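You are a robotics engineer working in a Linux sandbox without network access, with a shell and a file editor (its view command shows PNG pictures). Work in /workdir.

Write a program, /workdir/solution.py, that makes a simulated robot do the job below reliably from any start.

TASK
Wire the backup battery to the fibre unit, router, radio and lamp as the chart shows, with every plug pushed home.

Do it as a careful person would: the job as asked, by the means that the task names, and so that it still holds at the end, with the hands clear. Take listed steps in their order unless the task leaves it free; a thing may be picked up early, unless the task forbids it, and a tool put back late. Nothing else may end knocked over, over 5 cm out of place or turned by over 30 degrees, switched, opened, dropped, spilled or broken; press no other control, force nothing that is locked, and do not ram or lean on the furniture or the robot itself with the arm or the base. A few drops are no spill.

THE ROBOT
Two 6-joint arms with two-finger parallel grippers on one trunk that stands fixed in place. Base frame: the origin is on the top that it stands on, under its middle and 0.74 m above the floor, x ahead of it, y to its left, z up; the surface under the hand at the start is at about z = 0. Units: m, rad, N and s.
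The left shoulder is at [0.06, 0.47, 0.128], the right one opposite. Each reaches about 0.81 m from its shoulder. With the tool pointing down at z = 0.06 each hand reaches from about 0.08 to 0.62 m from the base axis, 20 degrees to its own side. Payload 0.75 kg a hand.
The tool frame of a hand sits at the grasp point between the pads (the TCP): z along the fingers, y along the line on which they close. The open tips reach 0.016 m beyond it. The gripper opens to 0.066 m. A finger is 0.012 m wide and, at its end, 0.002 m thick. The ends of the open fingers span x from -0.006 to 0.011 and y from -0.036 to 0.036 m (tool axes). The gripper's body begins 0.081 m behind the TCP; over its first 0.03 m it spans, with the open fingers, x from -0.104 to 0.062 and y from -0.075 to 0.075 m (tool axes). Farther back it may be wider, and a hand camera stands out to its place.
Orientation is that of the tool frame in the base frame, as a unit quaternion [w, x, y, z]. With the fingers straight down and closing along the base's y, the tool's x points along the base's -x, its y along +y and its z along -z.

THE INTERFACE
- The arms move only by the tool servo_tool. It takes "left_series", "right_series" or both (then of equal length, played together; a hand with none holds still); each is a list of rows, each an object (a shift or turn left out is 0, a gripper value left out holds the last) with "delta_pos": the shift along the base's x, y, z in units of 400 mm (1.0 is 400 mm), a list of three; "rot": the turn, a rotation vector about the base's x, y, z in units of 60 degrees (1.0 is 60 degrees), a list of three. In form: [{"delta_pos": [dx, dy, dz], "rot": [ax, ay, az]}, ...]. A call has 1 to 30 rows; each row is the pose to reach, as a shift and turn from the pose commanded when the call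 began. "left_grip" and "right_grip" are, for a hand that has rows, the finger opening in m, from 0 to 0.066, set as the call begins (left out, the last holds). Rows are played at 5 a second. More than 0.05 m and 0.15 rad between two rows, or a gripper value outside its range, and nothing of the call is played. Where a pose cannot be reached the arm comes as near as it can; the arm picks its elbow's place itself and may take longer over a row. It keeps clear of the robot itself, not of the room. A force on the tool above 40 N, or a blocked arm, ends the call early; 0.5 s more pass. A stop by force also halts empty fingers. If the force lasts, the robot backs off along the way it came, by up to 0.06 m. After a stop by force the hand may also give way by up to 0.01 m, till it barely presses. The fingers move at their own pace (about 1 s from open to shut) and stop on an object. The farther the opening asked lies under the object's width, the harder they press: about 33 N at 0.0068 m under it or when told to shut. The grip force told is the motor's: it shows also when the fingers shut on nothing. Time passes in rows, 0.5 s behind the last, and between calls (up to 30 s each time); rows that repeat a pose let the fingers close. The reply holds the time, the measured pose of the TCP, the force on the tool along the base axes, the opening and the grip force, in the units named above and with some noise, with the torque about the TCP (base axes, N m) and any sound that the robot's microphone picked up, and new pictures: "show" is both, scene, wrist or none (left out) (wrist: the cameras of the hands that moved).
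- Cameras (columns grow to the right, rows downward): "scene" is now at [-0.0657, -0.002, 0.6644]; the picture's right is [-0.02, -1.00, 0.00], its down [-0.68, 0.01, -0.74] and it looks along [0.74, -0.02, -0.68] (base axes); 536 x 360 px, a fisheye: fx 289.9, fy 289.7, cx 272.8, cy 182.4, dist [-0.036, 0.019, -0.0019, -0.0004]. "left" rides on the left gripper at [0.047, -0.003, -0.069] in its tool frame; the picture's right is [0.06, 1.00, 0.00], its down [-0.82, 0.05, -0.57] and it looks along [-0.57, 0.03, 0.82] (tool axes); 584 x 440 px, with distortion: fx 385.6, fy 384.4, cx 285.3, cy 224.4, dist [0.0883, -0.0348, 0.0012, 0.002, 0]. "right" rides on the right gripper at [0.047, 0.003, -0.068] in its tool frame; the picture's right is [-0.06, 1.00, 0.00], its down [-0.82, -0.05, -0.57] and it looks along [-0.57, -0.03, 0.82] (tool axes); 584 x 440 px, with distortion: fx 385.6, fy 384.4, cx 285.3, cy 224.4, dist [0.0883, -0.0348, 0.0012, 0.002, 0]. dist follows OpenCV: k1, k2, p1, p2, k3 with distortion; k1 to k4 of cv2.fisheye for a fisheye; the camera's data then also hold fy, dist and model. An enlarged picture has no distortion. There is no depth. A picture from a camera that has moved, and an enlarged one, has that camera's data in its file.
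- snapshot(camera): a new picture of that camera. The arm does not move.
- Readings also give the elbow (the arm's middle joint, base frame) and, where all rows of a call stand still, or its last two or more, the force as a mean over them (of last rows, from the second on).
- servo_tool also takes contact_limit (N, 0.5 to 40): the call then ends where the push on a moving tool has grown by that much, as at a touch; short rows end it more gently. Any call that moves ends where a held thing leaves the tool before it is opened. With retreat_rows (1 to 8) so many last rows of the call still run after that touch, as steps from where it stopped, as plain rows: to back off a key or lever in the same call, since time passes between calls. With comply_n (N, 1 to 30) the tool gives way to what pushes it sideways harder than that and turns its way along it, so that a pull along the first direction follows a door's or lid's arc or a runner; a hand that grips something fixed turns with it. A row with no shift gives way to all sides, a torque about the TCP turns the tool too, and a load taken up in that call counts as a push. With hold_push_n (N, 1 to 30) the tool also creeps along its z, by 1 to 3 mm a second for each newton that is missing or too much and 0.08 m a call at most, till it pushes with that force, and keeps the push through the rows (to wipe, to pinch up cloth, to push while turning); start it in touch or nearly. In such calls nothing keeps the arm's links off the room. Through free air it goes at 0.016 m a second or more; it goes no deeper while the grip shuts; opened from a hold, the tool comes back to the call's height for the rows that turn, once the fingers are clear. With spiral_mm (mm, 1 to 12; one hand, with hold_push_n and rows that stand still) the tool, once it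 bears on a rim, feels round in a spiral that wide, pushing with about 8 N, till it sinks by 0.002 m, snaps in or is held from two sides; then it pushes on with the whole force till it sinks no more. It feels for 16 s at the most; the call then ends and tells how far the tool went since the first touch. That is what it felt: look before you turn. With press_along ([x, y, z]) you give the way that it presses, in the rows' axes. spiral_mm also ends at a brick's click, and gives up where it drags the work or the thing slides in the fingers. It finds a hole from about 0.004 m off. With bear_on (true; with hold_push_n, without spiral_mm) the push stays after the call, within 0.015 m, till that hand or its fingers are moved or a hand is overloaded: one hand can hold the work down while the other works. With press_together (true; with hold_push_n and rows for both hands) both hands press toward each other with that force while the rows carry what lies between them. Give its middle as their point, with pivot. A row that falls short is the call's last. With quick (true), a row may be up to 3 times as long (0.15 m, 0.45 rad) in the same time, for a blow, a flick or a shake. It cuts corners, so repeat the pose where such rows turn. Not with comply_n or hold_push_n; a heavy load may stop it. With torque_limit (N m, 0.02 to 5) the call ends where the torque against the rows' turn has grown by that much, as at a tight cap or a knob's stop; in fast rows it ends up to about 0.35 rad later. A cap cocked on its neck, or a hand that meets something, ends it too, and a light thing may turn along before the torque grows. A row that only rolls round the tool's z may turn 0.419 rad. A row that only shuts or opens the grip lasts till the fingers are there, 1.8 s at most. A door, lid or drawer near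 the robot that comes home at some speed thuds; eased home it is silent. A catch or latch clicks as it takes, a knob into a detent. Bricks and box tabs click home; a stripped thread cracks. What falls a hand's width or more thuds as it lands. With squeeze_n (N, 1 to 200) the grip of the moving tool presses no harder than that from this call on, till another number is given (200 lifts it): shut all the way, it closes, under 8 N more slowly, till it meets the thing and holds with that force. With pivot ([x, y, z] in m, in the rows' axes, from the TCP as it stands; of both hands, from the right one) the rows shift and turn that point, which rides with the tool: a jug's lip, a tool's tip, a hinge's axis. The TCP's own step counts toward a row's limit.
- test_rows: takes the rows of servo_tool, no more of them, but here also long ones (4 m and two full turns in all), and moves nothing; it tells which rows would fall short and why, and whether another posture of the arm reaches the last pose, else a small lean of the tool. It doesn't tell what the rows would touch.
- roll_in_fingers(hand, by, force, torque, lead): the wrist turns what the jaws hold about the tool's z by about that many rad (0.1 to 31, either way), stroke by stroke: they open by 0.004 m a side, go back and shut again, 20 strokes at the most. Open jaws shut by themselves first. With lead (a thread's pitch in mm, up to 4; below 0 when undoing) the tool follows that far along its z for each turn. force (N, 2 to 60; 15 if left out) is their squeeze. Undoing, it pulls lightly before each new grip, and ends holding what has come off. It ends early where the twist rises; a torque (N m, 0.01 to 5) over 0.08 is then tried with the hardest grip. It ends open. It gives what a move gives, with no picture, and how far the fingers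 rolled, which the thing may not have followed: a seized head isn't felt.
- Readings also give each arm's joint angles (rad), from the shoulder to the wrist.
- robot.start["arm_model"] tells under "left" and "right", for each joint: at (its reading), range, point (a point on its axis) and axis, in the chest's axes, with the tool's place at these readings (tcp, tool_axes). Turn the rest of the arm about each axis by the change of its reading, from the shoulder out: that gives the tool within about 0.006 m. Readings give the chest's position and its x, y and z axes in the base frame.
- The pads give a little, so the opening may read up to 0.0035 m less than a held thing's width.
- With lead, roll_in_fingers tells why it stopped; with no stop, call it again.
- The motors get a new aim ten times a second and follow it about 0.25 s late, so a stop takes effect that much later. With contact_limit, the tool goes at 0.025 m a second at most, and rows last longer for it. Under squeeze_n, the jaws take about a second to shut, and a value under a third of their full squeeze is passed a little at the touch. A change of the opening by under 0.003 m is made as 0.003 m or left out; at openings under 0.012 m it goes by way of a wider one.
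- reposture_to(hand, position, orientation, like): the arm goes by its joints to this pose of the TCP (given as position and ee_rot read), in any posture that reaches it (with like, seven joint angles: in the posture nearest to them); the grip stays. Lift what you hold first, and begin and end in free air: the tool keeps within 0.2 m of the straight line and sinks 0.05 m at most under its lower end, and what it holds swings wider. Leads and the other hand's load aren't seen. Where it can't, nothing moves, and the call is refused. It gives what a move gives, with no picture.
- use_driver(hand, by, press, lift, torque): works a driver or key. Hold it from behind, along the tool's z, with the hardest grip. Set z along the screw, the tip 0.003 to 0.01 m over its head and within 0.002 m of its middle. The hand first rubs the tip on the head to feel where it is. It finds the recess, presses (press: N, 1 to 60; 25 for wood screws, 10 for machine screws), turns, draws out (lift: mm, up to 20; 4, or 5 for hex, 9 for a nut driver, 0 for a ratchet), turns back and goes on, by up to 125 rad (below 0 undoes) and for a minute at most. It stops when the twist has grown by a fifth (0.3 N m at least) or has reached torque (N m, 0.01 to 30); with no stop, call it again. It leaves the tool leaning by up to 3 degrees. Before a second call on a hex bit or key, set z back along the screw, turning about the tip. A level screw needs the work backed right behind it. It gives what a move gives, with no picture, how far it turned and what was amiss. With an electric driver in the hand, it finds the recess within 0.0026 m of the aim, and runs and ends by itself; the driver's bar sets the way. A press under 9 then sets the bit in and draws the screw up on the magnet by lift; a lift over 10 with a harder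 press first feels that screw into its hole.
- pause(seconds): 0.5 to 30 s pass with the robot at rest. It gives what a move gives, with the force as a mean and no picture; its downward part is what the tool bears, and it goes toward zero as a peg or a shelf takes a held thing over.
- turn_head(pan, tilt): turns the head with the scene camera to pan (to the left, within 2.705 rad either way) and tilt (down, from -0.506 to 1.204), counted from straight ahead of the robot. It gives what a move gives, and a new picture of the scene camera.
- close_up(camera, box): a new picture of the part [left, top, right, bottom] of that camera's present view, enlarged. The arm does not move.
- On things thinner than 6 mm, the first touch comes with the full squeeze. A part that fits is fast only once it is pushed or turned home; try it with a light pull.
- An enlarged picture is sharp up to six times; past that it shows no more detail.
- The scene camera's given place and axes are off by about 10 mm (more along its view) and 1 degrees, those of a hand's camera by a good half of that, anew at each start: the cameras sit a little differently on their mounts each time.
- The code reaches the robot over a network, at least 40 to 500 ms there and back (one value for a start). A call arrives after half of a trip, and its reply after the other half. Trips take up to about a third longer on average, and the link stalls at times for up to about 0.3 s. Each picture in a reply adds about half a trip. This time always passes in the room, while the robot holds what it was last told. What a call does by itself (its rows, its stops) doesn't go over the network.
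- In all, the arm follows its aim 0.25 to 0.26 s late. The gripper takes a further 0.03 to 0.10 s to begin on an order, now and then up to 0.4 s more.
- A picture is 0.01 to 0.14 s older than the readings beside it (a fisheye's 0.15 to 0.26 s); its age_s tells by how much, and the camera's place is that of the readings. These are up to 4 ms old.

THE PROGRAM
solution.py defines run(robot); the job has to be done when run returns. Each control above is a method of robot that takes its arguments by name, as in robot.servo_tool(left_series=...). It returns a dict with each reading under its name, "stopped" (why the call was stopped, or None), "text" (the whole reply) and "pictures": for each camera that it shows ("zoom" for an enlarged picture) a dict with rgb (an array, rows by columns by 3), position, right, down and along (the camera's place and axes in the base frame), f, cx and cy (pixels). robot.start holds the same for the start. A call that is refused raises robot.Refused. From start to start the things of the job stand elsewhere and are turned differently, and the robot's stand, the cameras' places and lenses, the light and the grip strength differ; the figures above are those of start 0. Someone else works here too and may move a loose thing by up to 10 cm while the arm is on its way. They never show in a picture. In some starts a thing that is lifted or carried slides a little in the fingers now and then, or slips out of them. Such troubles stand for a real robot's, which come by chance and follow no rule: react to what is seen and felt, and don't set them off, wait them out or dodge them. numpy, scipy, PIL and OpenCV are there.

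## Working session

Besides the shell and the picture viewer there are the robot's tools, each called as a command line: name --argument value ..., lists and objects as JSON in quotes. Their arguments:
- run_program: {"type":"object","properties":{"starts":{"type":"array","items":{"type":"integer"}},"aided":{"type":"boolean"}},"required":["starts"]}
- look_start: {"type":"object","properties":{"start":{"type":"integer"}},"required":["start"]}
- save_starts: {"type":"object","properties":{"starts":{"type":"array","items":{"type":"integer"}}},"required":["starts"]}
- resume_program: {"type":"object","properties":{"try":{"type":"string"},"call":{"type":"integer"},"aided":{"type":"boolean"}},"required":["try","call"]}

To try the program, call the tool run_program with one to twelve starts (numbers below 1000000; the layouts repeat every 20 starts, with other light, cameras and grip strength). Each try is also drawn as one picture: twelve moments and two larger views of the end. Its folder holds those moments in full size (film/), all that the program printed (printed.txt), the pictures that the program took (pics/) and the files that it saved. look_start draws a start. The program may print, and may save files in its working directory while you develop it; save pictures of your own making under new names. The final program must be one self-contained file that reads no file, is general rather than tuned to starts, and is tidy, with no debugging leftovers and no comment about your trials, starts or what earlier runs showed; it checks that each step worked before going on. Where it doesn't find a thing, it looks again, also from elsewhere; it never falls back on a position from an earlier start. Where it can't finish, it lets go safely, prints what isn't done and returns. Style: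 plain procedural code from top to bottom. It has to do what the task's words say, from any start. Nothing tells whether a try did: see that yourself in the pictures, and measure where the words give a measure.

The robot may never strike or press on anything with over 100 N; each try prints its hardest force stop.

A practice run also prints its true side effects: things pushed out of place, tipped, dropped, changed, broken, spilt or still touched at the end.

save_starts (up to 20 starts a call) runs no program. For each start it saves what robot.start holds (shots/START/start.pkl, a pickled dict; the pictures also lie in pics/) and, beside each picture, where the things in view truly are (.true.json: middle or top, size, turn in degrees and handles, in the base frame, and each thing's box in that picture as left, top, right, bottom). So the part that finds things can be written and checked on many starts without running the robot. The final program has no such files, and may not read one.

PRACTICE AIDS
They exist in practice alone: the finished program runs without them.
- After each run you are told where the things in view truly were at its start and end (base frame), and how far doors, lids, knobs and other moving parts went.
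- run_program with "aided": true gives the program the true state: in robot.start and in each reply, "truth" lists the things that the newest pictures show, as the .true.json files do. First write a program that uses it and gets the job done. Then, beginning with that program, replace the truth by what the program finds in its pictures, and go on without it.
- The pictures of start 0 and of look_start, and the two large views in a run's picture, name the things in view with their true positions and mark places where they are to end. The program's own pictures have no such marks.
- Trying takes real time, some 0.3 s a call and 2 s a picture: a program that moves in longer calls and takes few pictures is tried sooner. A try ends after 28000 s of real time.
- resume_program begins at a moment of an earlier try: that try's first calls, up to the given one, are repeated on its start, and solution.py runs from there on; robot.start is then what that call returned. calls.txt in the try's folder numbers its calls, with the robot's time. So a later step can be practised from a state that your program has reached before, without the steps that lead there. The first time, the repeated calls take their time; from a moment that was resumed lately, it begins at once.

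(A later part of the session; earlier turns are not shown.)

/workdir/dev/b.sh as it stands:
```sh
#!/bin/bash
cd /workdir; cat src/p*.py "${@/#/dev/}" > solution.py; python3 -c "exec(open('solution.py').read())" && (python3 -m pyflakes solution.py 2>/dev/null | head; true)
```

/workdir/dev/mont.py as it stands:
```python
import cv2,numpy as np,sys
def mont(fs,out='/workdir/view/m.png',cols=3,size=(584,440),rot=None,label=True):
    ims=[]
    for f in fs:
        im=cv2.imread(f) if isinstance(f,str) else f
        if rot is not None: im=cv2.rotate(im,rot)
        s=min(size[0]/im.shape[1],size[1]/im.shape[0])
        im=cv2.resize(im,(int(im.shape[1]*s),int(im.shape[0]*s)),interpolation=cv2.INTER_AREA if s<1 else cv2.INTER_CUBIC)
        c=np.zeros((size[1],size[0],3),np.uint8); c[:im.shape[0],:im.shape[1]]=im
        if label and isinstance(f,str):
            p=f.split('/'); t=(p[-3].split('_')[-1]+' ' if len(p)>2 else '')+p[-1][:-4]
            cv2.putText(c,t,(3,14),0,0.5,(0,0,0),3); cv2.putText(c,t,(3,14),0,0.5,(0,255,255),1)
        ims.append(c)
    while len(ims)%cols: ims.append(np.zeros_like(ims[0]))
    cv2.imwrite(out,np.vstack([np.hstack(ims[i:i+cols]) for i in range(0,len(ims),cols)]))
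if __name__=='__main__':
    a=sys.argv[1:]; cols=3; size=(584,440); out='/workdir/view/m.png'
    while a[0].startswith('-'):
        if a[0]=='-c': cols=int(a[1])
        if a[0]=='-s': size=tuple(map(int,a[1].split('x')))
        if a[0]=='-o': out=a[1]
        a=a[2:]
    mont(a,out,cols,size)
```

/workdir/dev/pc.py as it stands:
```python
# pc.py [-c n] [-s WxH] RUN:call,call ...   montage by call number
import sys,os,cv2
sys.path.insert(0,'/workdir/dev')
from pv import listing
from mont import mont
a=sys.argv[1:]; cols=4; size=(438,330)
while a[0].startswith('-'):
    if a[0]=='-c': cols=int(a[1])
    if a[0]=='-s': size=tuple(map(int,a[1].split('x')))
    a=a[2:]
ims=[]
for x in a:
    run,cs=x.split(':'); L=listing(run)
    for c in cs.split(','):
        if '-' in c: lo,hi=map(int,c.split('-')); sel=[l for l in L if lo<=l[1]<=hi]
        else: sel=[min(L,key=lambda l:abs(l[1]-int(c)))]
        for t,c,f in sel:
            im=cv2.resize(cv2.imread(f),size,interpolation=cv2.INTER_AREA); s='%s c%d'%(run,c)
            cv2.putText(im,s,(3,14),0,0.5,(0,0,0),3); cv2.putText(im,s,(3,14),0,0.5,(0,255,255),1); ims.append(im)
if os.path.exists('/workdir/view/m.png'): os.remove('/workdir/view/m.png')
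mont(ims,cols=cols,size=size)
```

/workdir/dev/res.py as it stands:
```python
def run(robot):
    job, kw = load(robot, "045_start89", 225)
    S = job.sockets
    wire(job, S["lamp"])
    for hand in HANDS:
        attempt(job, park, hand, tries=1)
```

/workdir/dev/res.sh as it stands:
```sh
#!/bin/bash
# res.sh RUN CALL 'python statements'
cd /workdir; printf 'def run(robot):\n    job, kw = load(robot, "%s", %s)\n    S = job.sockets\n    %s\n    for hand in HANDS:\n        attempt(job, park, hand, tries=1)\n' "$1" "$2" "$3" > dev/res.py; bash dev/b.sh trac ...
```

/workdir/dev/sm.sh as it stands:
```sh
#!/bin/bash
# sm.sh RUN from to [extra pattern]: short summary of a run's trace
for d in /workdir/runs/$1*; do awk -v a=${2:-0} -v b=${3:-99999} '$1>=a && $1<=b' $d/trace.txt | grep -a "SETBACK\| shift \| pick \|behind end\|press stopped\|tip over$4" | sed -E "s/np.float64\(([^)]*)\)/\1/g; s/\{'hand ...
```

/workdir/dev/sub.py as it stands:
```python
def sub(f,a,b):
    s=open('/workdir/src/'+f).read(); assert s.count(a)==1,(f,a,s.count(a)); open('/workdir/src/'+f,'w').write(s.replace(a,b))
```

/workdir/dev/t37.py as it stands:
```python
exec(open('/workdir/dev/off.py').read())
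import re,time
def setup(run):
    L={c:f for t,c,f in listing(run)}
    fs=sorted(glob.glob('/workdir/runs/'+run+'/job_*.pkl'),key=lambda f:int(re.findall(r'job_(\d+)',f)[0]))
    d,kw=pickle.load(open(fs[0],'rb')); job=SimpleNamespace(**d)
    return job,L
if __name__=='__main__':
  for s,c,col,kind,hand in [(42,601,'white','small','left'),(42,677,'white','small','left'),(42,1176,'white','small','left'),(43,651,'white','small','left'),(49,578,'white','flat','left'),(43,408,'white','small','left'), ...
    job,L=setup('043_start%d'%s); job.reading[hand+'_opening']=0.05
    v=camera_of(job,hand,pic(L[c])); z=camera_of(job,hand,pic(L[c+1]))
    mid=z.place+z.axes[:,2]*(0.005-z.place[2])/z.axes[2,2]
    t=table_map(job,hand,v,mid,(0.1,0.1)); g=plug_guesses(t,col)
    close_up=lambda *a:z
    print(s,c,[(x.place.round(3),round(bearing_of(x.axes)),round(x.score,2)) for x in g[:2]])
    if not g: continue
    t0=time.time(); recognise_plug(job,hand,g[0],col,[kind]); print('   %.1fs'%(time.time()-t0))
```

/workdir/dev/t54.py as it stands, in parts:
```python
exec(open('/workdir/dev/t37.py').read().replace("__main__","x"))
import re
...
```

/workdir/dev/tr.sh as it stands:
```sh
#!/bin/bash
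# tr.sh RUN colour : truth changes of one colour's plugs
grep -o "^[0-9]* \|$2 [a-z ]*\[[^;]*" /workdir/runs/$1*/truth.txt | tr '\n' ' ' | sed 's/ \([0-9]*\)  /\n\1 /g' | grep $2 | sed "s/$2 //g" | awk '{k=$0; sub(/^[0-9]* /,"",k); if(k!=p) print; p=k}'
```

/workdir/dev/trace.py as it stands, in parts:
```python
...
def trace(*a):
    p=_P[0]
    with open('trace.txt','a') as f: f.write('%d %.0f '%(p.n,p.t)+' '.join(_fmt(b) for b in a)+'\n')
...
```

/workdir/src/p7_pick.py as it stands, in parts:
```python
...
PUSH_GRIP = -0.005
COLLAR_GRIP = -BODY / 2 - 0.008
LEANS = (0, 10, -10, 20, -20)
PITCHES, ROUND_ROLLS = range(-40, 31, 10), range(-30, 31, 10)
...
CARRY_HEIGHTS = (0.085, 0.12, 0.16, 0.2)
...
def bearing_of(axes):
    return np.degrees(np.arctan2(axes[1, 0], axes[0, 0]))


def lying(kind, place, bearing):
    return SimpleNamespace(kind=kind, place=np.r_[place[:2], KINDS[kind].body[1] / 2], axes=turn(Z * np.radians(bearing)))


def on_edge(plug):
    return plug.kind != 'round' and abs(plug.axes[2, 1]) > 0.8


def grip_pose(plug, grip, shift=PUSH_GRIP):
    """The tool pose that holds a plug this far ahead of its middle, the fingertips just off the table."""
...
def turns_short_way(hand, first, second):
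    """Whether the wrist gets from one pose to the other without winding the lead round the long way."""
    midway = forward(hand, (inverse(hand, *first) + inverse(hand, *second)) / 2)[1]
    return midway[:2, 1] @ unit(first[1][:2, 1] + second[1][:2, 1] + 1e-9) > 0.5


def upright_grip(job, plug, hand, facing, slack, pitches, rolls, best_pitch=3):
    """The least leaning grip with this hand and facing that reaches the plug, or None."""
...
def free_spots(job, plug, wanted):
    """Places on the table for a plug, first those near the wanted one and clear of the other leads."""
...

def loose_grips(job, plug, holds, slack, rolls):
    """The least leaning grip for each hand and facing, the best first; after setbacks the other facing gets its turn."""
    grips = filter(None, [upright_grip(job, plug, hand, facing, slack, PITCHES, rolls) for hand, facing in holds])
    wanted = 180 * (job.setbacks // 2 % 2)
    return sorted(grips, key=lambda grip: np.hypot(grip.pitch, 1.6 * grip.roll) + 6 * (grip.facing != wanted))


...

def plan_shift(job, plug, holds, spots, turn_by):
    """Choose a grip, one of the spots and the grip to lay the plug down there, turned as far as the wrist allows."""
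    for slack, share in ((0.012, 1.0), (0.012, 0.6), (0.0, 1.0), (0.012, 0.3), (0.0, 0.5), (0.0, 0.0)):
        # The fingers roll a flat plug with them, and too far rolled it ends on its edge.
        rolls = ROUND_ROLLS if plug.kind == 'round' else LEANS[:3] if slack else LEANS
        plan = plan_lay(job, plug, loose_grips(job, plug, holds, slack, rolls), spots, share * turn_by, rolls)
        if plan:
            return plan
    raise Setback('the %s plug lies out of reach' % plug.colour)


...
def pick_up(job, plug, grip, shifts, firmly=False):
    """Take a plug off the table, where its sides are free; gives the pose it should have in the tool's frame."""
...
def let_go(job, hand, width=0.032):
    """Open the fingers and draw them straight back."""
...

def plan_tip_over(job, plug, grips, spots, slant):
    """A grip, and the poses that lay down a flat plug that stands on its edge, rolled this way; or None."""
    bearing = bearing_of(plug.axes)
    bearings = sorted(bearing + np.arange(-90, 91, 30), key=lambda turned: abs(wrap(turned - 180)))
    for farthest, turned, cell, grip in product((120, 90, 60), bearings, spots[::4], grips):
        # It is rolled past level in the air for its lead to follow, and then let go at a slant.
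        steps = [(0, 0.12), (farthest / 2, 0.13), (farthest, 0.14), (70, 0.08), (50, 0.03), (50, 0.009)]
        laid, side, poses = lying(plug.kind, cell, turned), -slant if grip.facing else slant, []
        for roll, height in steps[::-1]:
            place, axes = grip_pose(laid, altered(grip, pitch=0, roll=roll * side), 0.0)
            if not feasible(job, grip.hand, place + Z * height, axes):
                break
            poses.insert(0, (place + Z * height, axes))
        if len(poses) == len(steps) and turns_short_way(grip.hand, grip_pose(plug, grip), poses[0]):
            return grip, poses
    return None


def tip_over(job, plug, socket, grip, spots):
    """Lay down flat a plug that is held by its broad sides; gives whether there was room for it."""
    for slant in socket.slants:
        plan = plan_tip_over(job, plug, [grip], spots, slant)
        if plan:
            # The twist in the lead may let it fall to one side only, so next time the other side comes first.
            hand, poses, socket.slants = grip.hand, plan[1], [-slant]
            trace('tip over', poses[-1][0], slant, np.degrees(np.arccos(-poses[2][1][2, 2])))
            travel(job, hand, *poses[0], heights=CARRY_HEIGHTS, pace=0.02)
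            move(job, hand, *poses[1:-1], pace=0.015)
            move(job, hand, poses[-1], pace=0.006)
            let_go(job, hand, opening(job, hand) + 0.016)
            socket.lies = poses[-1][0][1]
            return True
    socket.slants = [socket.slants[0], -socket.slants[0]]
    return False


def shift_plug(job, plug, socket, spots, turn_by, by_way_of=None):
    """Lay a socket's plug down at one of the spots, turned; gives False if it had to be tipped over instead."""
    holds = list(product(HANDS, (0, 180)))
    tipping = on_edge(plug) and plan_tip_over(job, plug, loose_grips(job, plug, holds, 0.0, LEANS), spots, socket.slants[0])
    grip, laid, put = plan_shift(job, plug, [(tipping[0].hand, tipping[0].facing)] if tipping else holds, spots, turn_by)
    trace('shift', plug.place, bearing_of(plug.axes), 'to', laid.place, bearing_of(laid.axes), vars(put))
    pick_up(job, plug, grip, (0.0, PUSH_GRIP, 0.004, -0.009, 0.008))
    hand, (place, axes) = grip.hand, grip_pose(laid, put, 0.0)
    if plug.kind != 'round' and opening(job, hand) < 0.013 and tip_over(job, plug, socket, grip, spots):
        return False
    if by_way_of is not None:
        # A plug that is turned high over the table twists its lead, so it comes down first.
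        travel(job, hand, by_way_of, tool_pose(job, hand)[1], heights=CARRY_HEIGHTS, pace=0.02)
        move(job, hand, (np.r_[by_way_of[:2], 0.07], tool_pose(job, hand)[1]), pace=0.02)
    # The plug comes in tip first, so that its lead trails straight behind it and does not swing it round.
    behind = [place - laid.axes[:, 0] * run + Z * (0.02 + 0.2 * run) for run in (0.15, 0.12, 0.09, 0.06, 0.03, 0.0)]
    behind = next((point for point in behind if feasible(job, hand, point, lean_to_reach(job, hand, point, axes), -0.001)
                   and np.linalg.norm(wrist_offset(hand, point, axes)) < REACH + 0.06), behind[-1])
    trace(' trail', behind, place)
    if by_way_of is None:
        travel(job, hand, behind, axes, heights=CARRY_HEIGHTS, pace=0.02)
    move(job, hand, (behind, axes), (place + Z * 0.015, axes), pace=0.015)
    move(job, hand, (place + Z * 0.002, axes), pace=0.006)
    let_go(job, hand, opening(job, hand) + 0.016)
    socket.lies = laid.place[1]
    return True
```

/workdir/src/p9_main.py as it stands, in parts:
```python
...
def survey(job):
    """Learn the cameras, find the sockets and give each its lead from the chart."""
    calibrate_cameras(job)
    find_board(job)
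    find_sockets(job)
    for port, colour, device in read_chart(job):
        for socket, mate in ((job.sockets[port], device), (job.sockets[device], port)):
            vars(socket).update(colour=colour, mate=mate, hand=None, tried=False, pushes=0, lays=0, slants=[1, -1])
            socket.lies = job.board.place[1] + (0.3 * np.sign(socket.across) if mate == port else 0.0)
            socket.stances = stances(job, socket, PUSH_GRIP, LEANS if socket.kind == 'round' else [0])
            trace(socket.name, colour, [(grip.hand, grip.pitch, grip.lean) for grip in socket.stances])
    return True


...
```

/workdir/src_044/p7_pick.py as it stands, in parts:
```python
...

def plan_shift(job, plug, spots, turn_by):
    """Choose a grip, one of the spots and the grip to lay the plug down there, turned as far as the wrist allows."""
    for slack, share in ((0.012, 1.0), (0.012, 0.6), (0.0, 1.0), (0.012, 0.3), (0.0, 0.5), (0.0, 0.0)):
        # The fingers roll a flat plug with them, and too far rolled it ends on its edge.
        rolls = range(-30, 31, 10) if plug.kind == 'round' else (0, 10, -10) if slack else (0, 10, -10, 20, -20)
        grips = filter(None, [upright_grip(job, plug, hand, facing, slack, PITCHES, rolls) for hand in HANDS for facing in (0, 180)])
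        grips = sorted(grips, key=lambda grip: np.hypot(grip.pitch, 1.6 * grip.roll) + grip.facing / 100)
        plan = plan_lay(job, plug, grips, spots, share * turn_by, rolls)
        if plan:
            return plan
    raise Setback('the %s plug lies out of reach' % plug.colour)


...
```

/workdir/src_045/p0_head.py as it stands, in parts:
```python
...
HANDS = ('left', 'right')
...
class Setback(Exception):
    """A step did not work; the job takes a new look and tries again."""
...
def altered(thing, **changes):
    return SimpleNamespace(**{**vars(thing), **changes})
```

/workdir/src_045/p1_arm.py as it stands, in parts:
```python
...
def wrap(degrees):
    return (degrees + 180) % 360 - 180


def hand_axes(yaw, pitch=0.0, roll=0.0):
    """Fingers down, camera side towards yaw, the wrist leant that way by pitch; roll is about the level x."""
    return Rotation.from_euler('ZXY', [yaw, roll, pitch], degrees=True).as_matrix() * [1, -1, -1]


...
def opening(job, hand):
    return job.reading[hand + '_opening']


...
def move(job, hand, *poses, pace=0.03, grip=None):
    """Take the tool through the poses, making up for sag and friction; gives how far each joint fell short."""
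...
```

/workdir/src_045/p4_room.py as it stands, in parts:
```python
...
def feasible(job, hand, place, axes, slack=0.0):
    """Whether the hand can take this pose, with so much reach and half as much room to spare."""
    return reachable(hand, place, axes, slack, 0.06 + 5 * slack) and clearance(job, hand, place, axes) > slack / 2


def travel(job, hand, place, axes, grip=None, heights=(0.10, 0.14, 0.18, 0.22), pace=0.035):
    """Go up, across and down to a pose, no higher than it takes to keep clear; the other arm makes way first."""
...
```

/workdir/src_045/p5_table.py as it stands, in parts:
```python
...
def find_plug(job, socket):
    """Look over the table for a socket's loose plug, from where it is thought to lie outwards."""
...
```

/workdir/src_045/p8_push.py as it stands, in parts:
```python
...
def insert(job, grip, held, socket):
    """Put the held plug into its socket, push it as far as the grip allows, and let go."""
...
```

```bash
cd /workdir && cat > /tmp/e6.py <<'EOF'
import sys; sys.path.insert(0,'/workdir/dev')
from sub import sub
sub('p7_pick.py','''def plan_tip_over(job, plug, grips, spots, slant):
    """A grip, and the poses that lay down a flat plug that stands on its edge, rolled this way; or None."""
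    bearing = bearing_of(plug.axes)
    bearings = sorted(bearing + np.arange(-90, 91, 30), key=lambda turned: abs(wrap(turned - 180)))
    for farthest, turned, cell, grip in product((120, 90, 60), bearings, spots[::4], grips):
''','''def plan_tip_over(job, plug, socket, grips, spots, slant):
    """A grip, and the poses that lay down a flat plug that stands on its edge, rolled this way; or None."""
    # A bend in the lead twists the plug, so it is laid pointing away from the other end, and far from it.
    other_end = job.sockets[socket.mate].lies
    straight = 90 * np.sign(plug.place[1] - other_end)
    bearings = sorted(bearing_of(plug.axes) + np.arange(-120, 121, 20), key=lambda turned: abs(wrap(turned - straight)))
    spots = sorted(spots[:len(spots) * 2 // 3:3], key=lambda cell: abs(abs(cell[1] - other_end) - 0.46))
    for farthest, turned, cell, grip in product((120, 90, 60), bearings, spots, grips):
''')
sub('p7_pick.py','''plan_tip_over(job, plug, [grip], spots, slant)''','''plan_tip_over(job, plug, socket, [grip], spots, slant)''')
sub('p7_pick.py','''plan_tip_over(job, plug, loose_grips(''','''plan_tip_over(job, plug, socket, loose_grips(''')
sub('p7_pick.py','''np.degrees(np.arccos(-poses[2][1][2, 2])))''','''np.degrees(np.arccos(-poses[2][1][2, 2])), bearing_of(poses[0][1]))''')
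EOF
python3 /tmp/e6.py && bash dev/res.sh 045_start86 398 'attempt(job, connect, S["USB B"], tries=4)'
```

```text
(no output)
```

resume_program --try "045_start86" --call 398 --aided true

```text
start 86: the program ran to its end; ended at 886 s after 83 calls; force stops 0; side effects: none; picture: runs/050_start86/film.png
truly, at the start (base frame, m): yellow lead middle [0.392, -0.022, 0.003]; yellow round plug middle [0.417, 0.222, 0.007], turned -1.0 degrees; yellow round plug middle [0.364, -0.267, 0.006], turned 174.0 degrees; blue lead middle [0.468, -0.048, 0.003]; blue round plug middle [0.494, 0.196, 0.006], turned -6.0 degrees; blue round plug middle [0.442, -0.293, 0.006], turned 174.0 degrees; white lead middle [0.55, 0.086, 0.003]; white flat plug middle [0.565, -0.159, 0.005], turned -176.0 degrees; white small flat plug middle [0.536, 0.33, 0.005], turned 4.0 degrees; orange lead middle [0.414, 0.138, 0.003]; orange flat plug middle [0.444, -0.105, 0.005], turned -173.0 degrees; orange round plug middle [0.384, 0.382, 0.006], turned 7.0 degrees
truly, at the end (base frame, m): yellow lead middle [0.419, 0.059, 0.006]; yellow round plug middle [0.562, 0.222, 0.006], turned -64.0 degrees; yellow round plug middle [0.346, -0.168, 0.006], turned 166.0 degrees; blue lead middle [0.474, -0.05, 0.003]; blue round plug middle [0.535, 0.185, 0.006], turned -22.0 degrees; blue round plug middle [0.442, -0.293, 0.006], turned 174.0 degrees; white lead middle [0.452, 0.159, 0.019]; white flat plug middle [0.33, 0.056, 0.041], turned 94.0 degrees; orange lead middle [0.494, 0.256, 0.009]; orange flat plug middle [0.479, 0.194, 0.013], turned 26.0 degrees
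Setback: the orange plug cannot be taken this way
```

```bash
cd /workdir && bash dev/sm.sh 050 0 9999 "\|move lead\|lead held\|== connect"; bash dev/tr.sh 050 orange | head -40
```

```text
398 == connect USB B 703.1
404 shift [0.395 0.164 0.014] 170.6 to [0.397 0.207 0.005] -95 l f0 p0 r-10
408 pick orange flat l f0 p0 r0 [0.394 0.167 0.012] 170.8 0.000 [0 0] [0 0]
415 tip over [0.457 0.198 0.021] -1 90 150.6
422 == connect USB B 757.5
428 shift [0.425 0.188 0.014] 150.1 to [0.397 0.162 0.005] -145 l f0 p0 r0
432 pick orange flat l f0 p0 r0 [0.424 0.191 0.013] 150.3 0.000 [0 0] [0 0]
439 tip over [0.486 0.202 0.021] 1 120 -149.9
446 == connect USB B 811
453 pick orange flat l f180 p14 r-30 [0.491 0.182 0.018] 164.5 -0.005 [0 1] [0 1]
453 SETBACK the orange plug cannot be taken this way
456 == connect USB B 833.1
458 shift [0.491 0.182 0.018] 164.5 to [0.397 0.162 0.005] -120 l f0 p-10 r0
463 pick orange flat l f0 p-10 r0 [0.488 0.184 0.012] 164.1 0.000 [0 0] [0 0]
470 tip over [0.485 0.183 0.021] -1 90 144.5
399  flat [0.394, 0.17, 0.011] y72 t86 h23 round [0.431, 0.491, 0.007] y24 t88 h19
400 flat [0.394, 0.17, 0.011] y72 t86 h23 round [0.431, 0.491, 0.007] y24 t88 h19
414 flat [0.394, 0.169, 0.01] y-21 t86 h20 round [0.431, 0.491, 0.007] y24 t88 h19
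415 flat [0.396, 0.169, 0.047] y-17 t86 h20 round [0.433, 0.492, 0.006] y23 t90 h16
416 flat [0.455, 0.212, 0.13] y-41 t86 h21 round [0.438, 0.493, 0.006] y26 t90 h17
417 flat [0.452, 0.207, 0.086] y56 t89 h17 round [0.436, 0.492, 0.006] y28 t90 h13
418 flat [0.452, 0.208, 0.037] y55 t88 h21 round [0.434, 0.491, 0.006] y30 t90 h15
419 flat [0.452, 0.208, 0.017] y55 t88 h21 round [0.431, 0.49, 0.007] y32 t87 h20
420 flat [0.451, 0.211, 0.012] y21 t81 h27 round [0.432, 0.491, 0.007] y31 t88 h19
421 flat [0.424, 0.194, 0.011] y45 t84 h24 round [0.432, 0.491, 0.007] y31 t88 h19
438 flat [0.424, 0.194, 0.01] y-39 t83 h23 round [0.432, 0.491, 0.006] y30 t89 h17
439 flat [0.424, 0.194, 0.048] y-42 t84 h22 round [0.434, 0.492, 0.006] y29 t90 h15
440 flat [0.487, 0.193, 0.124] y-115 t91 h18 round [0.437, 0.493, 0.006] y29 t90 h15
441 flat [0.489, 0.193, 0.146] y-72 t96 h18 round [0.433, 0.489, 0.006] y25 t90 h16
442 flat [0.49, 0.192, 0.036] y-60 t90 h20 round [0.435, 0.488, 0.006] y24 t90 h13
443 flat [0.49, 0.191, 0.016] y-60 t90 h19 round [0.435, 0.488, 0.006] y25 t90 h13
444 flat [0.489, 0.19, 0.012] y-81 t80 h27 round [0.433, 0.487, 0.006] y25 t90 h16
445 flat [0.487, 0.186, 0.014] y34 t85 h23 round [0.431, 0.487, 0.007] y26 t88 h20
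469 flat [0.487, 0.187, 0.014] y10 t85 h21 round [0.43, 0.486, 0.007] y25 t88 h20
470 flat [0.487, 0.185, 0.05] y9 t85 h20 round [0.431, 0.483, 0.006] y17 t90 h17
471 flat [0.482, 0.197, 0.13] y-21 t82 h23 round [0.434, 0.472, 0.006] y24 t90 h13
472 flat [0.481, 0.192, 0.084] y47 t88 h17 round [0.431, 0.471, 0.007] y25 t89 h18
473 flat [0.48, 0.193, 0.038] y45 t85 h23 round [0.428, 0.472, 0.007] y26 t86 h20
474 flat [0.48, 0.192, 0.018] y45 t85 h22 round [0.427, 0.471, 0.007] y29 t85 h20
475 flat [0.483, 0.199, 0.013] y21 t76 h30 round [0.427, 0.471, 0.007] y27 t86 h20
476 flat [0.479, 0.194, 0.013] y26 t79 h28 round [0.427, 0.471, 0.007] y27 t86 h20
481 flat [0.479, 0.194, 0.013] y26 t79 h28 round [0.427, 0.471, 0.007] y27 t86 h20 
```

```bash
cd /workdir && python3 dev/pc.py -c 3 -s 584x440 050*86:401,425,449 045*86:376,449,920
```

```text
(no output)
```

View /workdir/view/m.png

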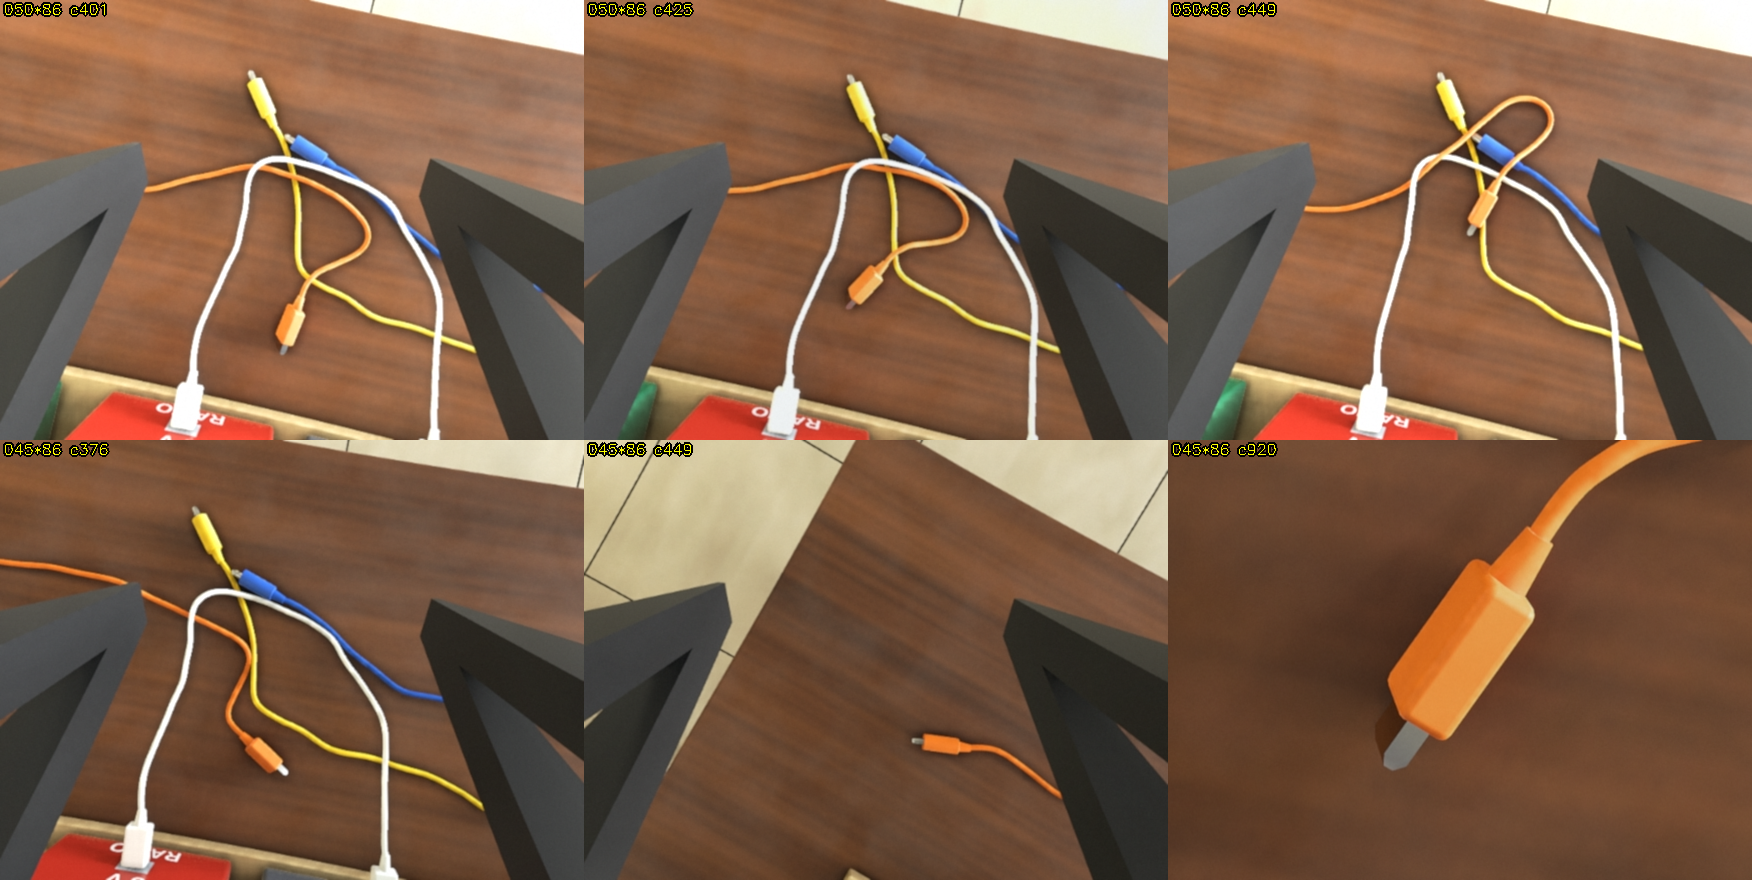

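```bash
cd /workdir && cat > dev/t55.py <<'EOF'
exec(open('/workdir/dev/t37.py').read().replace("__main__","x"))
job,L=setup('045_start86'); print(job.board.place)
def ok(hand,facing,cell,b,side,steps):
    laid=lying('flat',cell,b); g=SimpleNamespace(hand=hand,facing=facing,pitch=0,roll=0)
    for roll,h in steps:
        p,a=grip_pose(laid,altered(g,roll=roll*side*(-1 if facing else 1)),0.0)
        if not feasible(job,hand,p+Z*h,a): return False
    return True
for hand,b,ys in (('left',-90,(-0.02,0.02,0.06,0.1,0.14)),('left',-110,(-0.02,0.02,0.06,0.1,0.14)),('right',-90,(-0.1,-0.05,0,0.05)),('left',80,(0.35,0.4,0.45,0.5))):
  for facing in (0,180):
    print(hand,b,facing)
    for x in (0.40,0.44,0.48,0.52):
        row=[]
        for y in ys:
            c=np.array([x,y,0]); s=''
            s+='U' if ok(hand,facing,c,b,1,[(0,0.01)]) else '.'
            for side in (1,-1):
                best=0
                if ok(hand,facing,c,b,side,[(50,0.009),(50,0.03)]):
                    best=5
                    for r,h in((70,0.05),(90,0.09),(120,0.12)):
                        if ok(hand,facing,c,b,side,[(r,h)]): best=r//10
                        else: break
                s+=' %2d'%best
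            row.append(s)
        print('  ',x,' | '.join(row))
EOF
python3 dev/t55.py
```

```text
[0.318 0.029 0.   ]
left -90 0
   0.4 .  0  0 | U  0  0 | U  0  0 | U  0  0 | U  0  0
   0.44 .  0  0 | .  0  0 | U  0  0 | U  0  0 | U  0  0
   0.48 .  0  0 | .  0  0 | .  5  0 | U  5  0 | U  5  0
   0.52 .  0  0 | .  0  0 | .  0  0 | .  0  0 | U  5  0
left -90 180
   0.4 .  0  0 | U  0  0 | U  0  0 | U  0  0 | U  0  0
   0.44 .  0  0 | .  0  0 | U  0  0 | U  0  0 | U  0  0
   0.48 .  0  0 | .  0  0 | .  5  0 | U  5  0 | U  5  0
   0.52 .  0  0 | .  5  0 | .  5  0 | .  5  0 | U  5  0
left -110 0
   0.4 .  0  0 | .  0  0 | .  0  0 | .  0  0 | .  0  0
   0.44 .  0  0 | .  0  0 | U  0  0 | U  0  0 | U  0  0
   0.48 .  0  0 | .  0  0 | .  0  0 | U  0  0 | U  0  0
   0.52 .  5  0 | .  0  0 | .  0  0 | .  0  0 | U  0  0
left -110 180
   0.4 .  0  0 | .  0  0 | .  0  0 | .  0  0 | .  0  0
   0.44 .  0  0 | .  0  0 | U  0  0 | U  0  0 | U  0  0
   0.48 .  5  0 | .  5  0 | .  5  0 | U  0  0 | U  0  0
   0.52 .  5  0 | .  5  0 | .  5  0 | .  5  0 | U  0  0
right -90 0
   0.4 .  0  0 | .  0  0 | .  0  0 | .  0  0
   0.44 U  0  0 | U  0  0 | .  0  0 | .  0  0
   0.48 U  5  0 | .  5  0 | .  5  0 | .  0  0
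   0.52 .  7  0 | .  5  0 | .  5  0 | .  0  0
right -90 180
   0.4 .  0  0 | .  0  0 | .  0  0 | .  0  0
   0.44 U  0  0 | U  0  0 | .  0  0 | .  0  0
   0.48 U  5  0 | .  0  0 | .  0  0 | .  0  0
   0.52 U  0  0 | .  0  0 | .  0  0 | .  0  0
left 80 0
   0.4 U  5  0 | U  5  0 | U  5  0 | U  5  0
   0.44 U  5  0 | U  5  0 | U  5  0 | U  5  0
   0.48 U  0  0 | U  0  0 | U  0  5 | U  0  5
   0.52 U  0  5 | U  0  0 | U  0  9 | U  0  9
left 80 180
   0.4 U  5  0 | U  5  0 | U  5  0 | U  5  9
   0.44 U  5  0 | U  5  0 | U  5  5 | U  5  9
   0.48 U  0  0 | U  0  0 | U  0  9 | U  0  9
   0.52 U  0  5 | U  0  0 | U  0  9 | U  0  9
```

```bash
cd /workdir && cat > /tmp/e7.py <<'EOF'
import sys; sys.path.insert(0,'/workdir/dev')
from sub import sub
s=open('/workdir/src/p7_pick.py').read()
a,b=s.index('def plan_tip_over('),s.index('    if by_way_of is not None:')
s=s[:a]+'''def plan_tip_over(job, plug, spots, bearing, slant):
    """A grip, and the poses that lay down a flat plug that stands on its edge, rolled this way if the arm can."""
    grips = loose_grips(job, plug, product(HANDS, (0, 180)), 0.0, LEANS)
    for turned, side, cell, grip in product(bearing + np.array([0, 20, -20, 45, -45]), (slant, -slant), spots[:150:2], grips):
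        laid, poses = lying(plug.kind, cell, turned), []
        # It is let go at a slant; before that it is rolled on as far as the arm can, for its lead to follow.
        for roll, height in ((50, 0.009), (50, 0.03), (70, 0.06), (90, 0.1), (120, 0.12)):
            place, axes = grip_pose(laid, altered(grip, pitch=0, roll=-roll * side if grip.facing else roll * side), 0.0)
            if not feasible(job, grip.hand, place + Z * height, axes):
                break
            poses.insert(0, (place + Z * height, axes))
        place, axes = grip_pose(laid, altered(grip, pitch=0, roll=0), 0.0)
        if len(poses) > 1 and turns_short_way(grip.hand, grip_pose(plug, grip), (place, axes)):
            return grip, [(np.r_[place[:2], poses[0][0][2]], axes)] + poses
    raise Setback('there is no room to tip the %s plug over' % plug.colour)


def tip_over(job, plug, socket):
    """Lay down flat a plug that stands on its edge, with its lead drawn straight, since a bend in it would twist the plug."""
    mate = job.sockets[socket.mate]
    side = np.sign(plug.place[1] - mate.lies)
    spots = free_spots(job, plug, np.array([job.board.place[0] + 0.15, mate.lies + side * (0.38 if mate.filled else 0.5)]))
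    grip, poses = plan_tip_over(job, plug, spots, 90 * side, (-1) ** socket.tips)
    socket.tips, socket.edgewise = socket.tips + 1, False
    trace('tip over', poses[-1][0], len(poses), vars(grip), bearing_of(poses[0][1]))
    pick_up(job, plug, grip, LOOSE_SHIFTS)
    hand = grip.hand
    if opening(job, hand) > 0.013:
        poses = [poses[0], (np.r_[poses[0][0][:2], 0.018], poses[0][1])]
    travel(job, hand, *poses[0], heights=(0.06, *CARRY_HEIGHTS), pace=0.02)
    move(job, hand, *poses[:-1], pace=0.015)
    move(job, hand, poses[-1], pace=0.006)
    let_go(job, hand, opening(job, hand) + 0.016)
    socket.lies = poses[-1][0][1]


def shift_plug(job, plug, socket, spots, turn_by, by_way_of=None):
    """Lay a socket's plug down at one of the spots, turned; gives False if it had to be tipped over instead."""
    if on_edge(plug) or socket.edgewise:
        tip_over(job, plug, socket)
        return False
    grip, laid, put = plan_shift(job, plug, spots, turn_by)
    trace('shift', plug.place, bearing_of(plug.axes), 'to', laid.place, bearing_of(laid.axes), vars(put))
    pick_up(job, plug, grip, LOOSE_SHIFTS)
    hand, (place, axes) = grip.hand, grip_pose(laid, put, 0.0)
    if plug.kind != 'round' and opening(job, hand) < 0.013:
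        socket.edgewise = True
        raise Setback('the %s plug stands on its edge' % plug.colour)
'''+s[b:]
open('/workdir/src/p7_pick.py','w').write(s)
sub('p7_pick.py','''def plan_shift(job, plug, holds, spots, turn_by):''','''def plan_shift(job, plug, spots, turn_by):''')
sub('p7_pick.py','''loose_grips(job, plug, holds, slack, rolls), spots''','''loose_grips(job, plug, slack, rolls), spots''')
sub('p7_pick.py','''def loose_grips(job, plug, holds, slack, rolls):''','''def loose_grips(job, plug, slack, rolls):''')
sub('p7_pick.py','''for hand, facing in holds])''','''for hand in HANDS for facing in (0, 180)])''')
sub('p7_pick.py','''loose_grips(job, plug, product(HANDS, (0, 180)), 0.0, LEANS)''','''loose_grips(job, plug, 0.0, LEANS)''')
sub('p7_pick.py','''COLLAR_GRIP = ''','''LOOSE_SHIFTS = (0.0, PUSH_GRIP, 0.004, -0.009, 0.008)
COLLAR_GRIP = ''')
sub('p9_main.py','''lays=0, slants=[1, -1])''','''lays=0, tips=0, edgewise=False)''')
EOF
python3 /tmp/e7.py && cat >> dev/trace.py <<'EOF'
_load=load
def load(robot,run,n):
    job,kw=_load(robot,run,n)
    for s in job.sockets.values(): vars(s).setdefault('tips',0); vars(s).setdefault('edgewise',False)
    return job,kw
EOF
bash dev/res.sh 045_start86 398 'attempt(job, connect, S["USB B"], tries=3)'; for r in 043*49 044*60 044*62 044*66 044*69 045*80; do echo $r; bash dev/sm.sh $r 0 9999 "\|== connect" | grep -a -B3 -m1 "tip over" | cut -c1-80; done
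```

```text
043*49
635 == connect USB A 1234
682 shift [0.421 0.104 0.017] 171.5 to [0.427 0.144 0.005] -95 l f0 p0 r0
686 pick white flat l f0 p-10 r0 [0.418 0.102 0.016] 170.2 0.000 [0 0] [0 0]
693 tip over [0.472 0.204 0.005] 90 -30 -1
044*60
127 == connect USB B 282.7
132 shift [0.37 0.038 0.010] 151.1 to [0.428 -0.042 0.005] -95 r f0 p-10 r10
139 pick orange flat r f0 p-30 r-10 [0.367 0.047 0.001] 152.2 -0.009 [1 0] [1 0]
146 tip over [0.488 -0.117 0.005] 120 0 -1
044*62
217 == connect USB B 429.5
223 shift [0.401 0.011 0.003] -176.3 to [0.412 0.069 0.005] -145 l f0 p0 r0
228 pick orange flat l f0 p0 r20 [0.426 0.012 0.006] -172.6 0.004 [0 0] [0 0]
235 tip over [0.412 0.069 0.005] 120 0 1
044*66
137 == connect USB B 304.8
143 shift [0.408 0.161 0.011] 175.5 to [0.412 0.103 0.005] -120 l f0 p0 r0
147 pick orange flat l f0 p0 r0 [0.410 0.162 -0.000] 175.4 0.004 [0 0] [0 0]
154 tip over [0.457 0.193 0.005] 90 -30 -1
044*69
692 == connect USB A 1053
702 shift [0.471 0.145 0.008] -148.8 to [0.427 0.144 0.005] -120 l f0 p0 r0
706 pick white flat l f0 p0 r0 [0.472 0.138 0.011] -149 0.004 [0 2] [0 2]
713 tip over [0.442 0.219 0.005] 90 -60 -1
045*80
350 == connect USB B 598.8
357 shift [0.402 0.127 0.010] -99.68 to [0.428 0.138 0.005] -145 l f180 p10 r0
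360 pick orange flat l f180 p10 r0 [0.399 0.136 0.015] -98.7 0.004 [0 0] [0 0]
367 tip over [0.426 0.147 0.021] 1 120
```

resume_program --try "045_start86" --call 398 --aided true

```text
start 86: the program ran to its end; ended at 825 s after 62 calls; force stops 0; side effects: none; picture: runs/051_start86/film.png
truly, at the start (base frame, m): yellow lead middle [0.392, -0.022, 0.003]; yellow round plug middle [0.417, 0.222, 0.007], turned -1.0 degrees; yellow round plug middle [0.364, -0.267, 0.006], turned 174.0 degrees; blue lead middle [0.468, -0.048, 0.003]; blue round plug middle [0.494, 0.196, 0.006], turned -6.0 degrees; blue round plug middle [0.442, -0.293, 0.006], turned 174.0 degrees; white lead middle [0.55, 0.086, 0.003]; white flat plug middle [0.565, -0.159, 0.005], turned -176.0 degrees; white small flat plug middle [0.536, 0.33, 0.005], turned 4.0 degrees; orange lead middle [0.414, 0.138, 0.003]; orange flat plug middle [0.444, -0.105, 0.005], turned -173.0 degrees; orange round plug middle [0.384, 0.382, 0.006], turned 7.0 degrees
truly, at the end (base frame, m): yellow lead middle [0.422, 0.059, 0.006]; yellow round plug middle [0.345, -0.168, 0.006], turned 167.0 degrees; blue lead middle [0.473, -0.05, 0.003]; blue round plug middle [0.533, 0.185, 0.006], turned -21.0 degrees; blue round plug middle [0.443, -0.293, 0.006], turned 174.0 degrees; white lead middle [0.453, 0.153, 0.02]; white flat plug middle [0.33, 0.056, 0.041], turned 93.0 degrees; orange lead middle [0.49, 0.254, 0.008]; orange flat plug middle [0.529, 0.038, 0.009], turned 5.0 degrees
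Setback: the orange plug is no longer where it was
Setback: the orange plug stands on its edge
```

```bash
cd /workdir && bash dev/sm.sh 051 0 9999 "\|move lead\|lead held\|== connect"; bash dev/tr.sh 051 orange | head -40
```

```text
398 == connect USB B 703.1
406 tip over [0.509 0.025 0.021] 3 l f180 p0 r0 90
409 pick orange flat l f180 p0 r0 [0.394 0.166 0.012] 170.8 0.000 [0 0] [0 0]
422 == connect USB B 747.9
429 SETBACK the orange plug is no longer where it was
432 == connect USB B 767.2
438 shift [0.528 0.031 0.014] -85.72 to [0.397 0.162 0.005] -145 l f0 p-20 r0
444 pick orange flat l f0 p-20 r10 [0.528 0.034 0.010] -84.18 0.000 [0 0] [0 0]
451 SETBACK the orange plug stands on its edge
399  flat [0.394, 0.17, 0.011] y72 t86 h23 round [0.431, 0.491, 0.007] y24 t88 h19
400 flat [0.394, 0.17, 0.011] y72 t86 h23 round [0.431, 0.491, 0.007] y24 t88 h19
415 flat [0.394, 0.169, 0.01] y-29 t87 h20 round [0.431, 0.491, 0.007] y24 t88 h19
416 flat [0.396, 0.168, 0.046] y-25 t87 h20 round [0.433, 0.492, 0.006] y23 t90 h16
417 flat [0.523, 0.03, 0.032] y-44 t105 h30 round [0.418, 0.484, 0.006] y-176 t90 h17
418 flat [0.52, 0.035, 0.027] y1 t89 h19 round [0.416, 0.482, 0.006] y-178 t90 h17
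419 flat [0.521, 0.035, 0.01] y1 t89 h19 round [0.415, 0.482, 0.006] y-178 t90 h17
420 flat [0.529, 0.036, 0.009] y-4 t90 h17 round [0.417, 0.483, 0.006] y180 t90 h18
450 flat [0.531, 0.036, 0.009] y6 t90 h19 round [0.417, 0.482, 0.006] y180 t90 h18
451 flat [0.529, 0.038, 0.041] y7 t90 h18 round [0.417, 0.482, 0.006] y180 t90 h18
452 flat [0.528, 0.038, 0.01] y5 t90 h18 round [0.417, 0.482, 0.006] y180 t90 h18
453 flat [0.529, 0.038, 0.009] y5 t90 h17 round [0.417, 0.482, 0.006] y180 t90 h18
460 flat [0.529, 0.038, 0.009] y5 t90 h17 round [0.417, 0.482, 0.006] y180 t90 h18 
```

```bash
cd /workdir && python3 dev/pc.py -c 3 -s 584x440 051*86:425,426,428,429,443,444; grep -a recognise runs/051*/trace.txt | cut -c1-170
```

```text
402 711 recognise orange flat 1.165 0.9678 lead 0.5964 [0.3949 0.1649 0.014] bearing 170.5 tilt [-4.708 64.12] 0.006 0
409 721 recognise orange flat 1.228 0.9635 lead 1.228 [0.3942 0.1667 0.012] bearing 170.8 tilt [-4.098 64.7] 0.006 0
411 724 recognise orange flat 1.16 0.946 lead 1.16 [0.3937 0.1671 0.012] bearing 170.7 tilt [-4.344 64.39] 0.006 0
425 753 recognise orange round 1.472 0.8635 lead 0.083 [0.5288 0.031 0.013] bearing -85.79 tilt [8.885 -0.9846] 0.006 0
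429 760 recognise orange flat 0.8142 0.9691 lead 0.8142 [0.528 0.039 0.011] bearing -83.74 tilt [-4.286 -85.67] 0.014 -14
436 773 recognise orange round 1.478 0.8648 lead 0.096 [0.5285 0.031 0.014] bearing -85.72 tilt [8.706 -0.1942] 0.006 0
444 793 recognise orange flat 1.369 0.9658 lead 1.369 [0.5282 0.034 0.010] bearing -84.18 tilt [0.090 87.71] 0.006 0
446 796 recognise orange flat 1.36 0.9817 lead 1.36 [0.5279 0.033 0.010] bearing -84.07 tilt [-0.3715 87.88] 0.006 0
```

View /workdir/view/m.png

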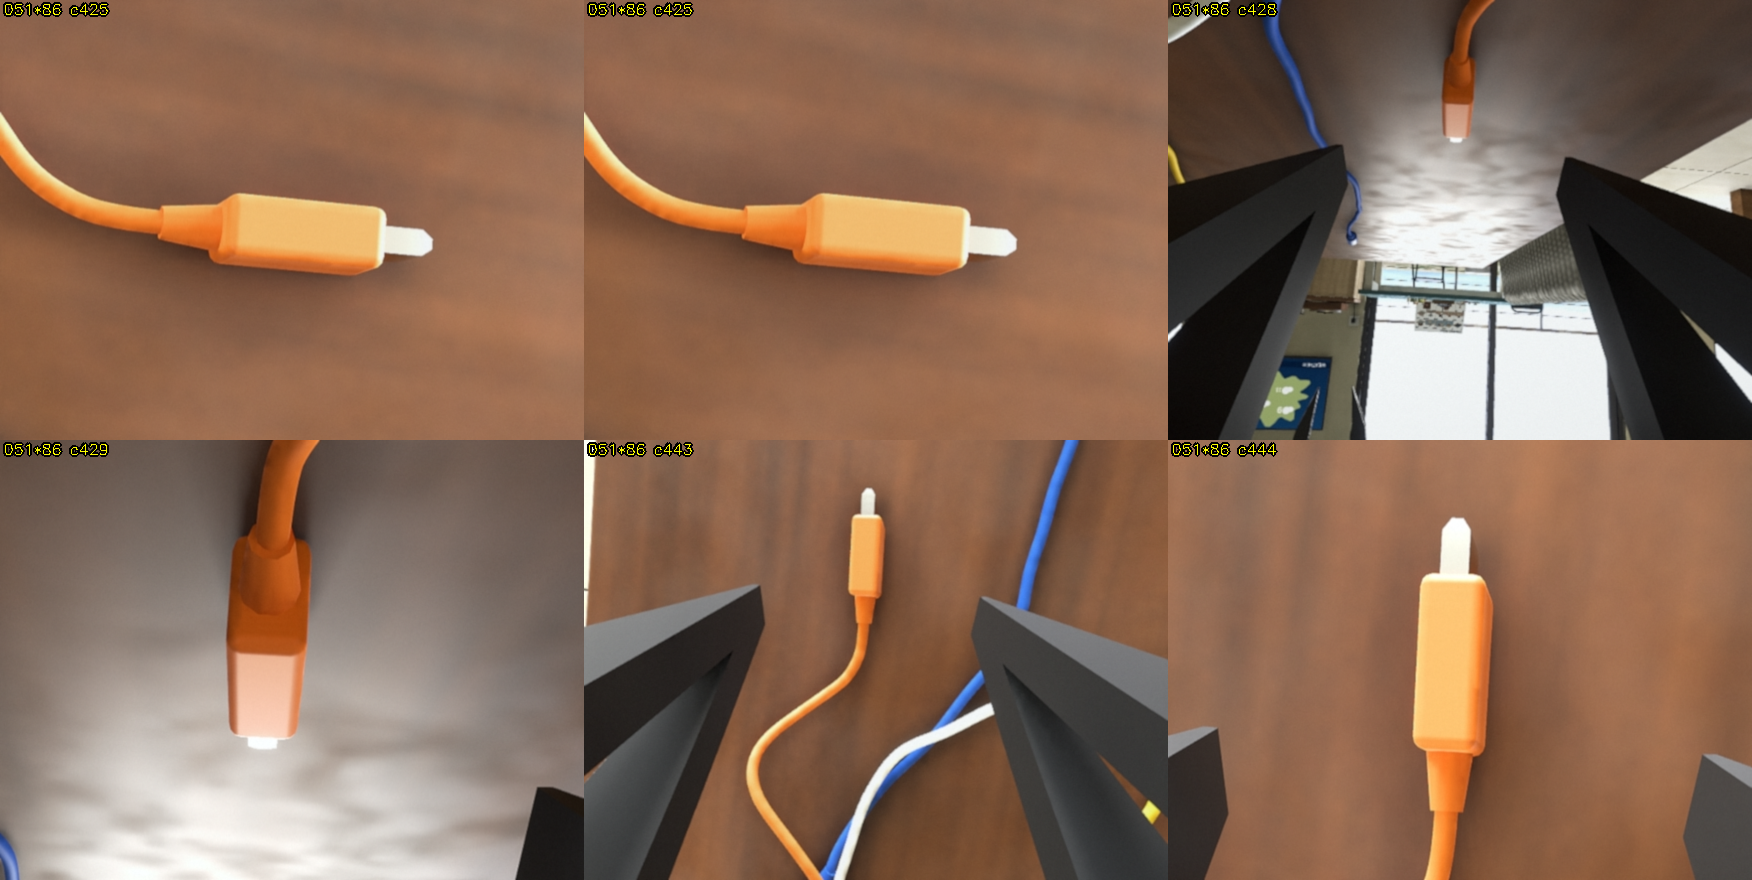

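```bash
cd /workdir && cat > dev/hang.py <<'EOF'
def hang(job, socket, height=0.28, dip=0):
    plug = find_plug(job, socket)
    mate = job.sockets[socket.mate]
    side = np.sign(plug.place[1] - mate.lies)
    grips = [upright_grip(job, plug, hand, facing, 0.0, PITCHES, LEANS, 30 if facing else -30) for hand in ('left',) for facing in (0, 180)]
    grip = max(filter(None, grips), key=lambda g: g.pitch if g.facing else -g.pitch)
    trace('hang', vars(grip), plug.place, bearing_of(plug.axes))
    pick_up(job, plug, grip, LOOSE_SHIFTS)
    hand = grip.hand
    trace('opening', opening(job, hand))
    x = job.board.place[0] + 0.13
    axes = hand_axes(90 * side + grip.facing)
    top = np.array([x, mate.lies + side * 0.2, height])
    end = np.array([x, mate.lies + side * 0.38, 0.03])
    travel(job, hand, top, hand_axes(90 * side + grip.facing, -dip if grip.facing else dip), heights=CARRY_HEIGHTS, pace=0.02)
    move(job, hand, (end + Z * 0.1, axes), pace=0.015)
    move(job, hand, (end, axes), pace=0.01)
    let_go(job, hand, opening(job, hand) + 0.016)
    socket.lies = end[1]
    plug = find_plug(job, socket)
    return True
EOF
sed -i 's/bash dev\/b.sh trace.py res.py/bash dev\/b.sh trace.py $4 res.py/' dev/res.sh; bash dev/res.sh 045_start86 398 'attempt(job, hang, S["USB B"], tries=1)' hang.py
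```

```text
(no output)
```

resume_program --try "045_start86" --call 398 --aided true

```text
start 86: the program ran to its end; ended at 780 s after 31 calls; force stops 0; side effects: none; picture: runs/052_start86/film.png
truly, at the start (base frame, m): yellow lead middle [0.392, -0.022, 0.003]; yellow round plug middle [0.417, 0.222, 0.007], turned -1.0 degrees; yellow round plug middle [0.364, -0.267, 0.006], turned 174.0 degrees; blue lead middle [0.468, -0.048, 0.003]; blue round plug middle [0.494, 0.196, 0.006], turned -6.0 degrees; blue round plug middle [0.442, -0.293, 0.006], turned 174.0 degrees; white lead middle [0.55, 0.086, 0.003]; white flat plug middle [0.565, -0.159, 0.005], turned -176.0 degrees; white small flat plug middle [0.536, 0.33, 0.005], turned 4.0 degrees; orange lead middle [0.414, 0.138, 0.003]; orange flat plug middle [0.444, -0.105, 0.005], turned -173.0 degrees; orange round plug middle [0.384, 0.382, 0.006], turned 7.0 degrees
truly, at the end (base frame, m): yellow lead middle [0.423, 0.059, 0.008]; yellow round plug middle [0.564, 0.23, 0.006], turned -54.0 degrees; yellow round plug middle [0.346, -0.168, 0.006], turned 167.0 degrees; blue lead middle [0.473, -0.05, 0.003]; blue round plug middle [0.532, 0.185, 0.006], turned -20.0 degrees; blue round plug middle [0.443, -0.293, 0.006], turned 174.0 degrees; white lead middle [0.451, 0.164, 0.019]; white flat plug middle [0.33, 0.056, 0.041], turned 94.0 degrees; white small flat plug middle [0.332, 0.231, 0.042], turned 94.0 degrees; orange lead middle [0.502, 0.222, 0.009]; orange flat plug middle [0.447, 0.139, 0.016], turned 50.0 degrees; orange round plug middle [0.443, 0.431, 0.006], turned 30.0 degrees
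```

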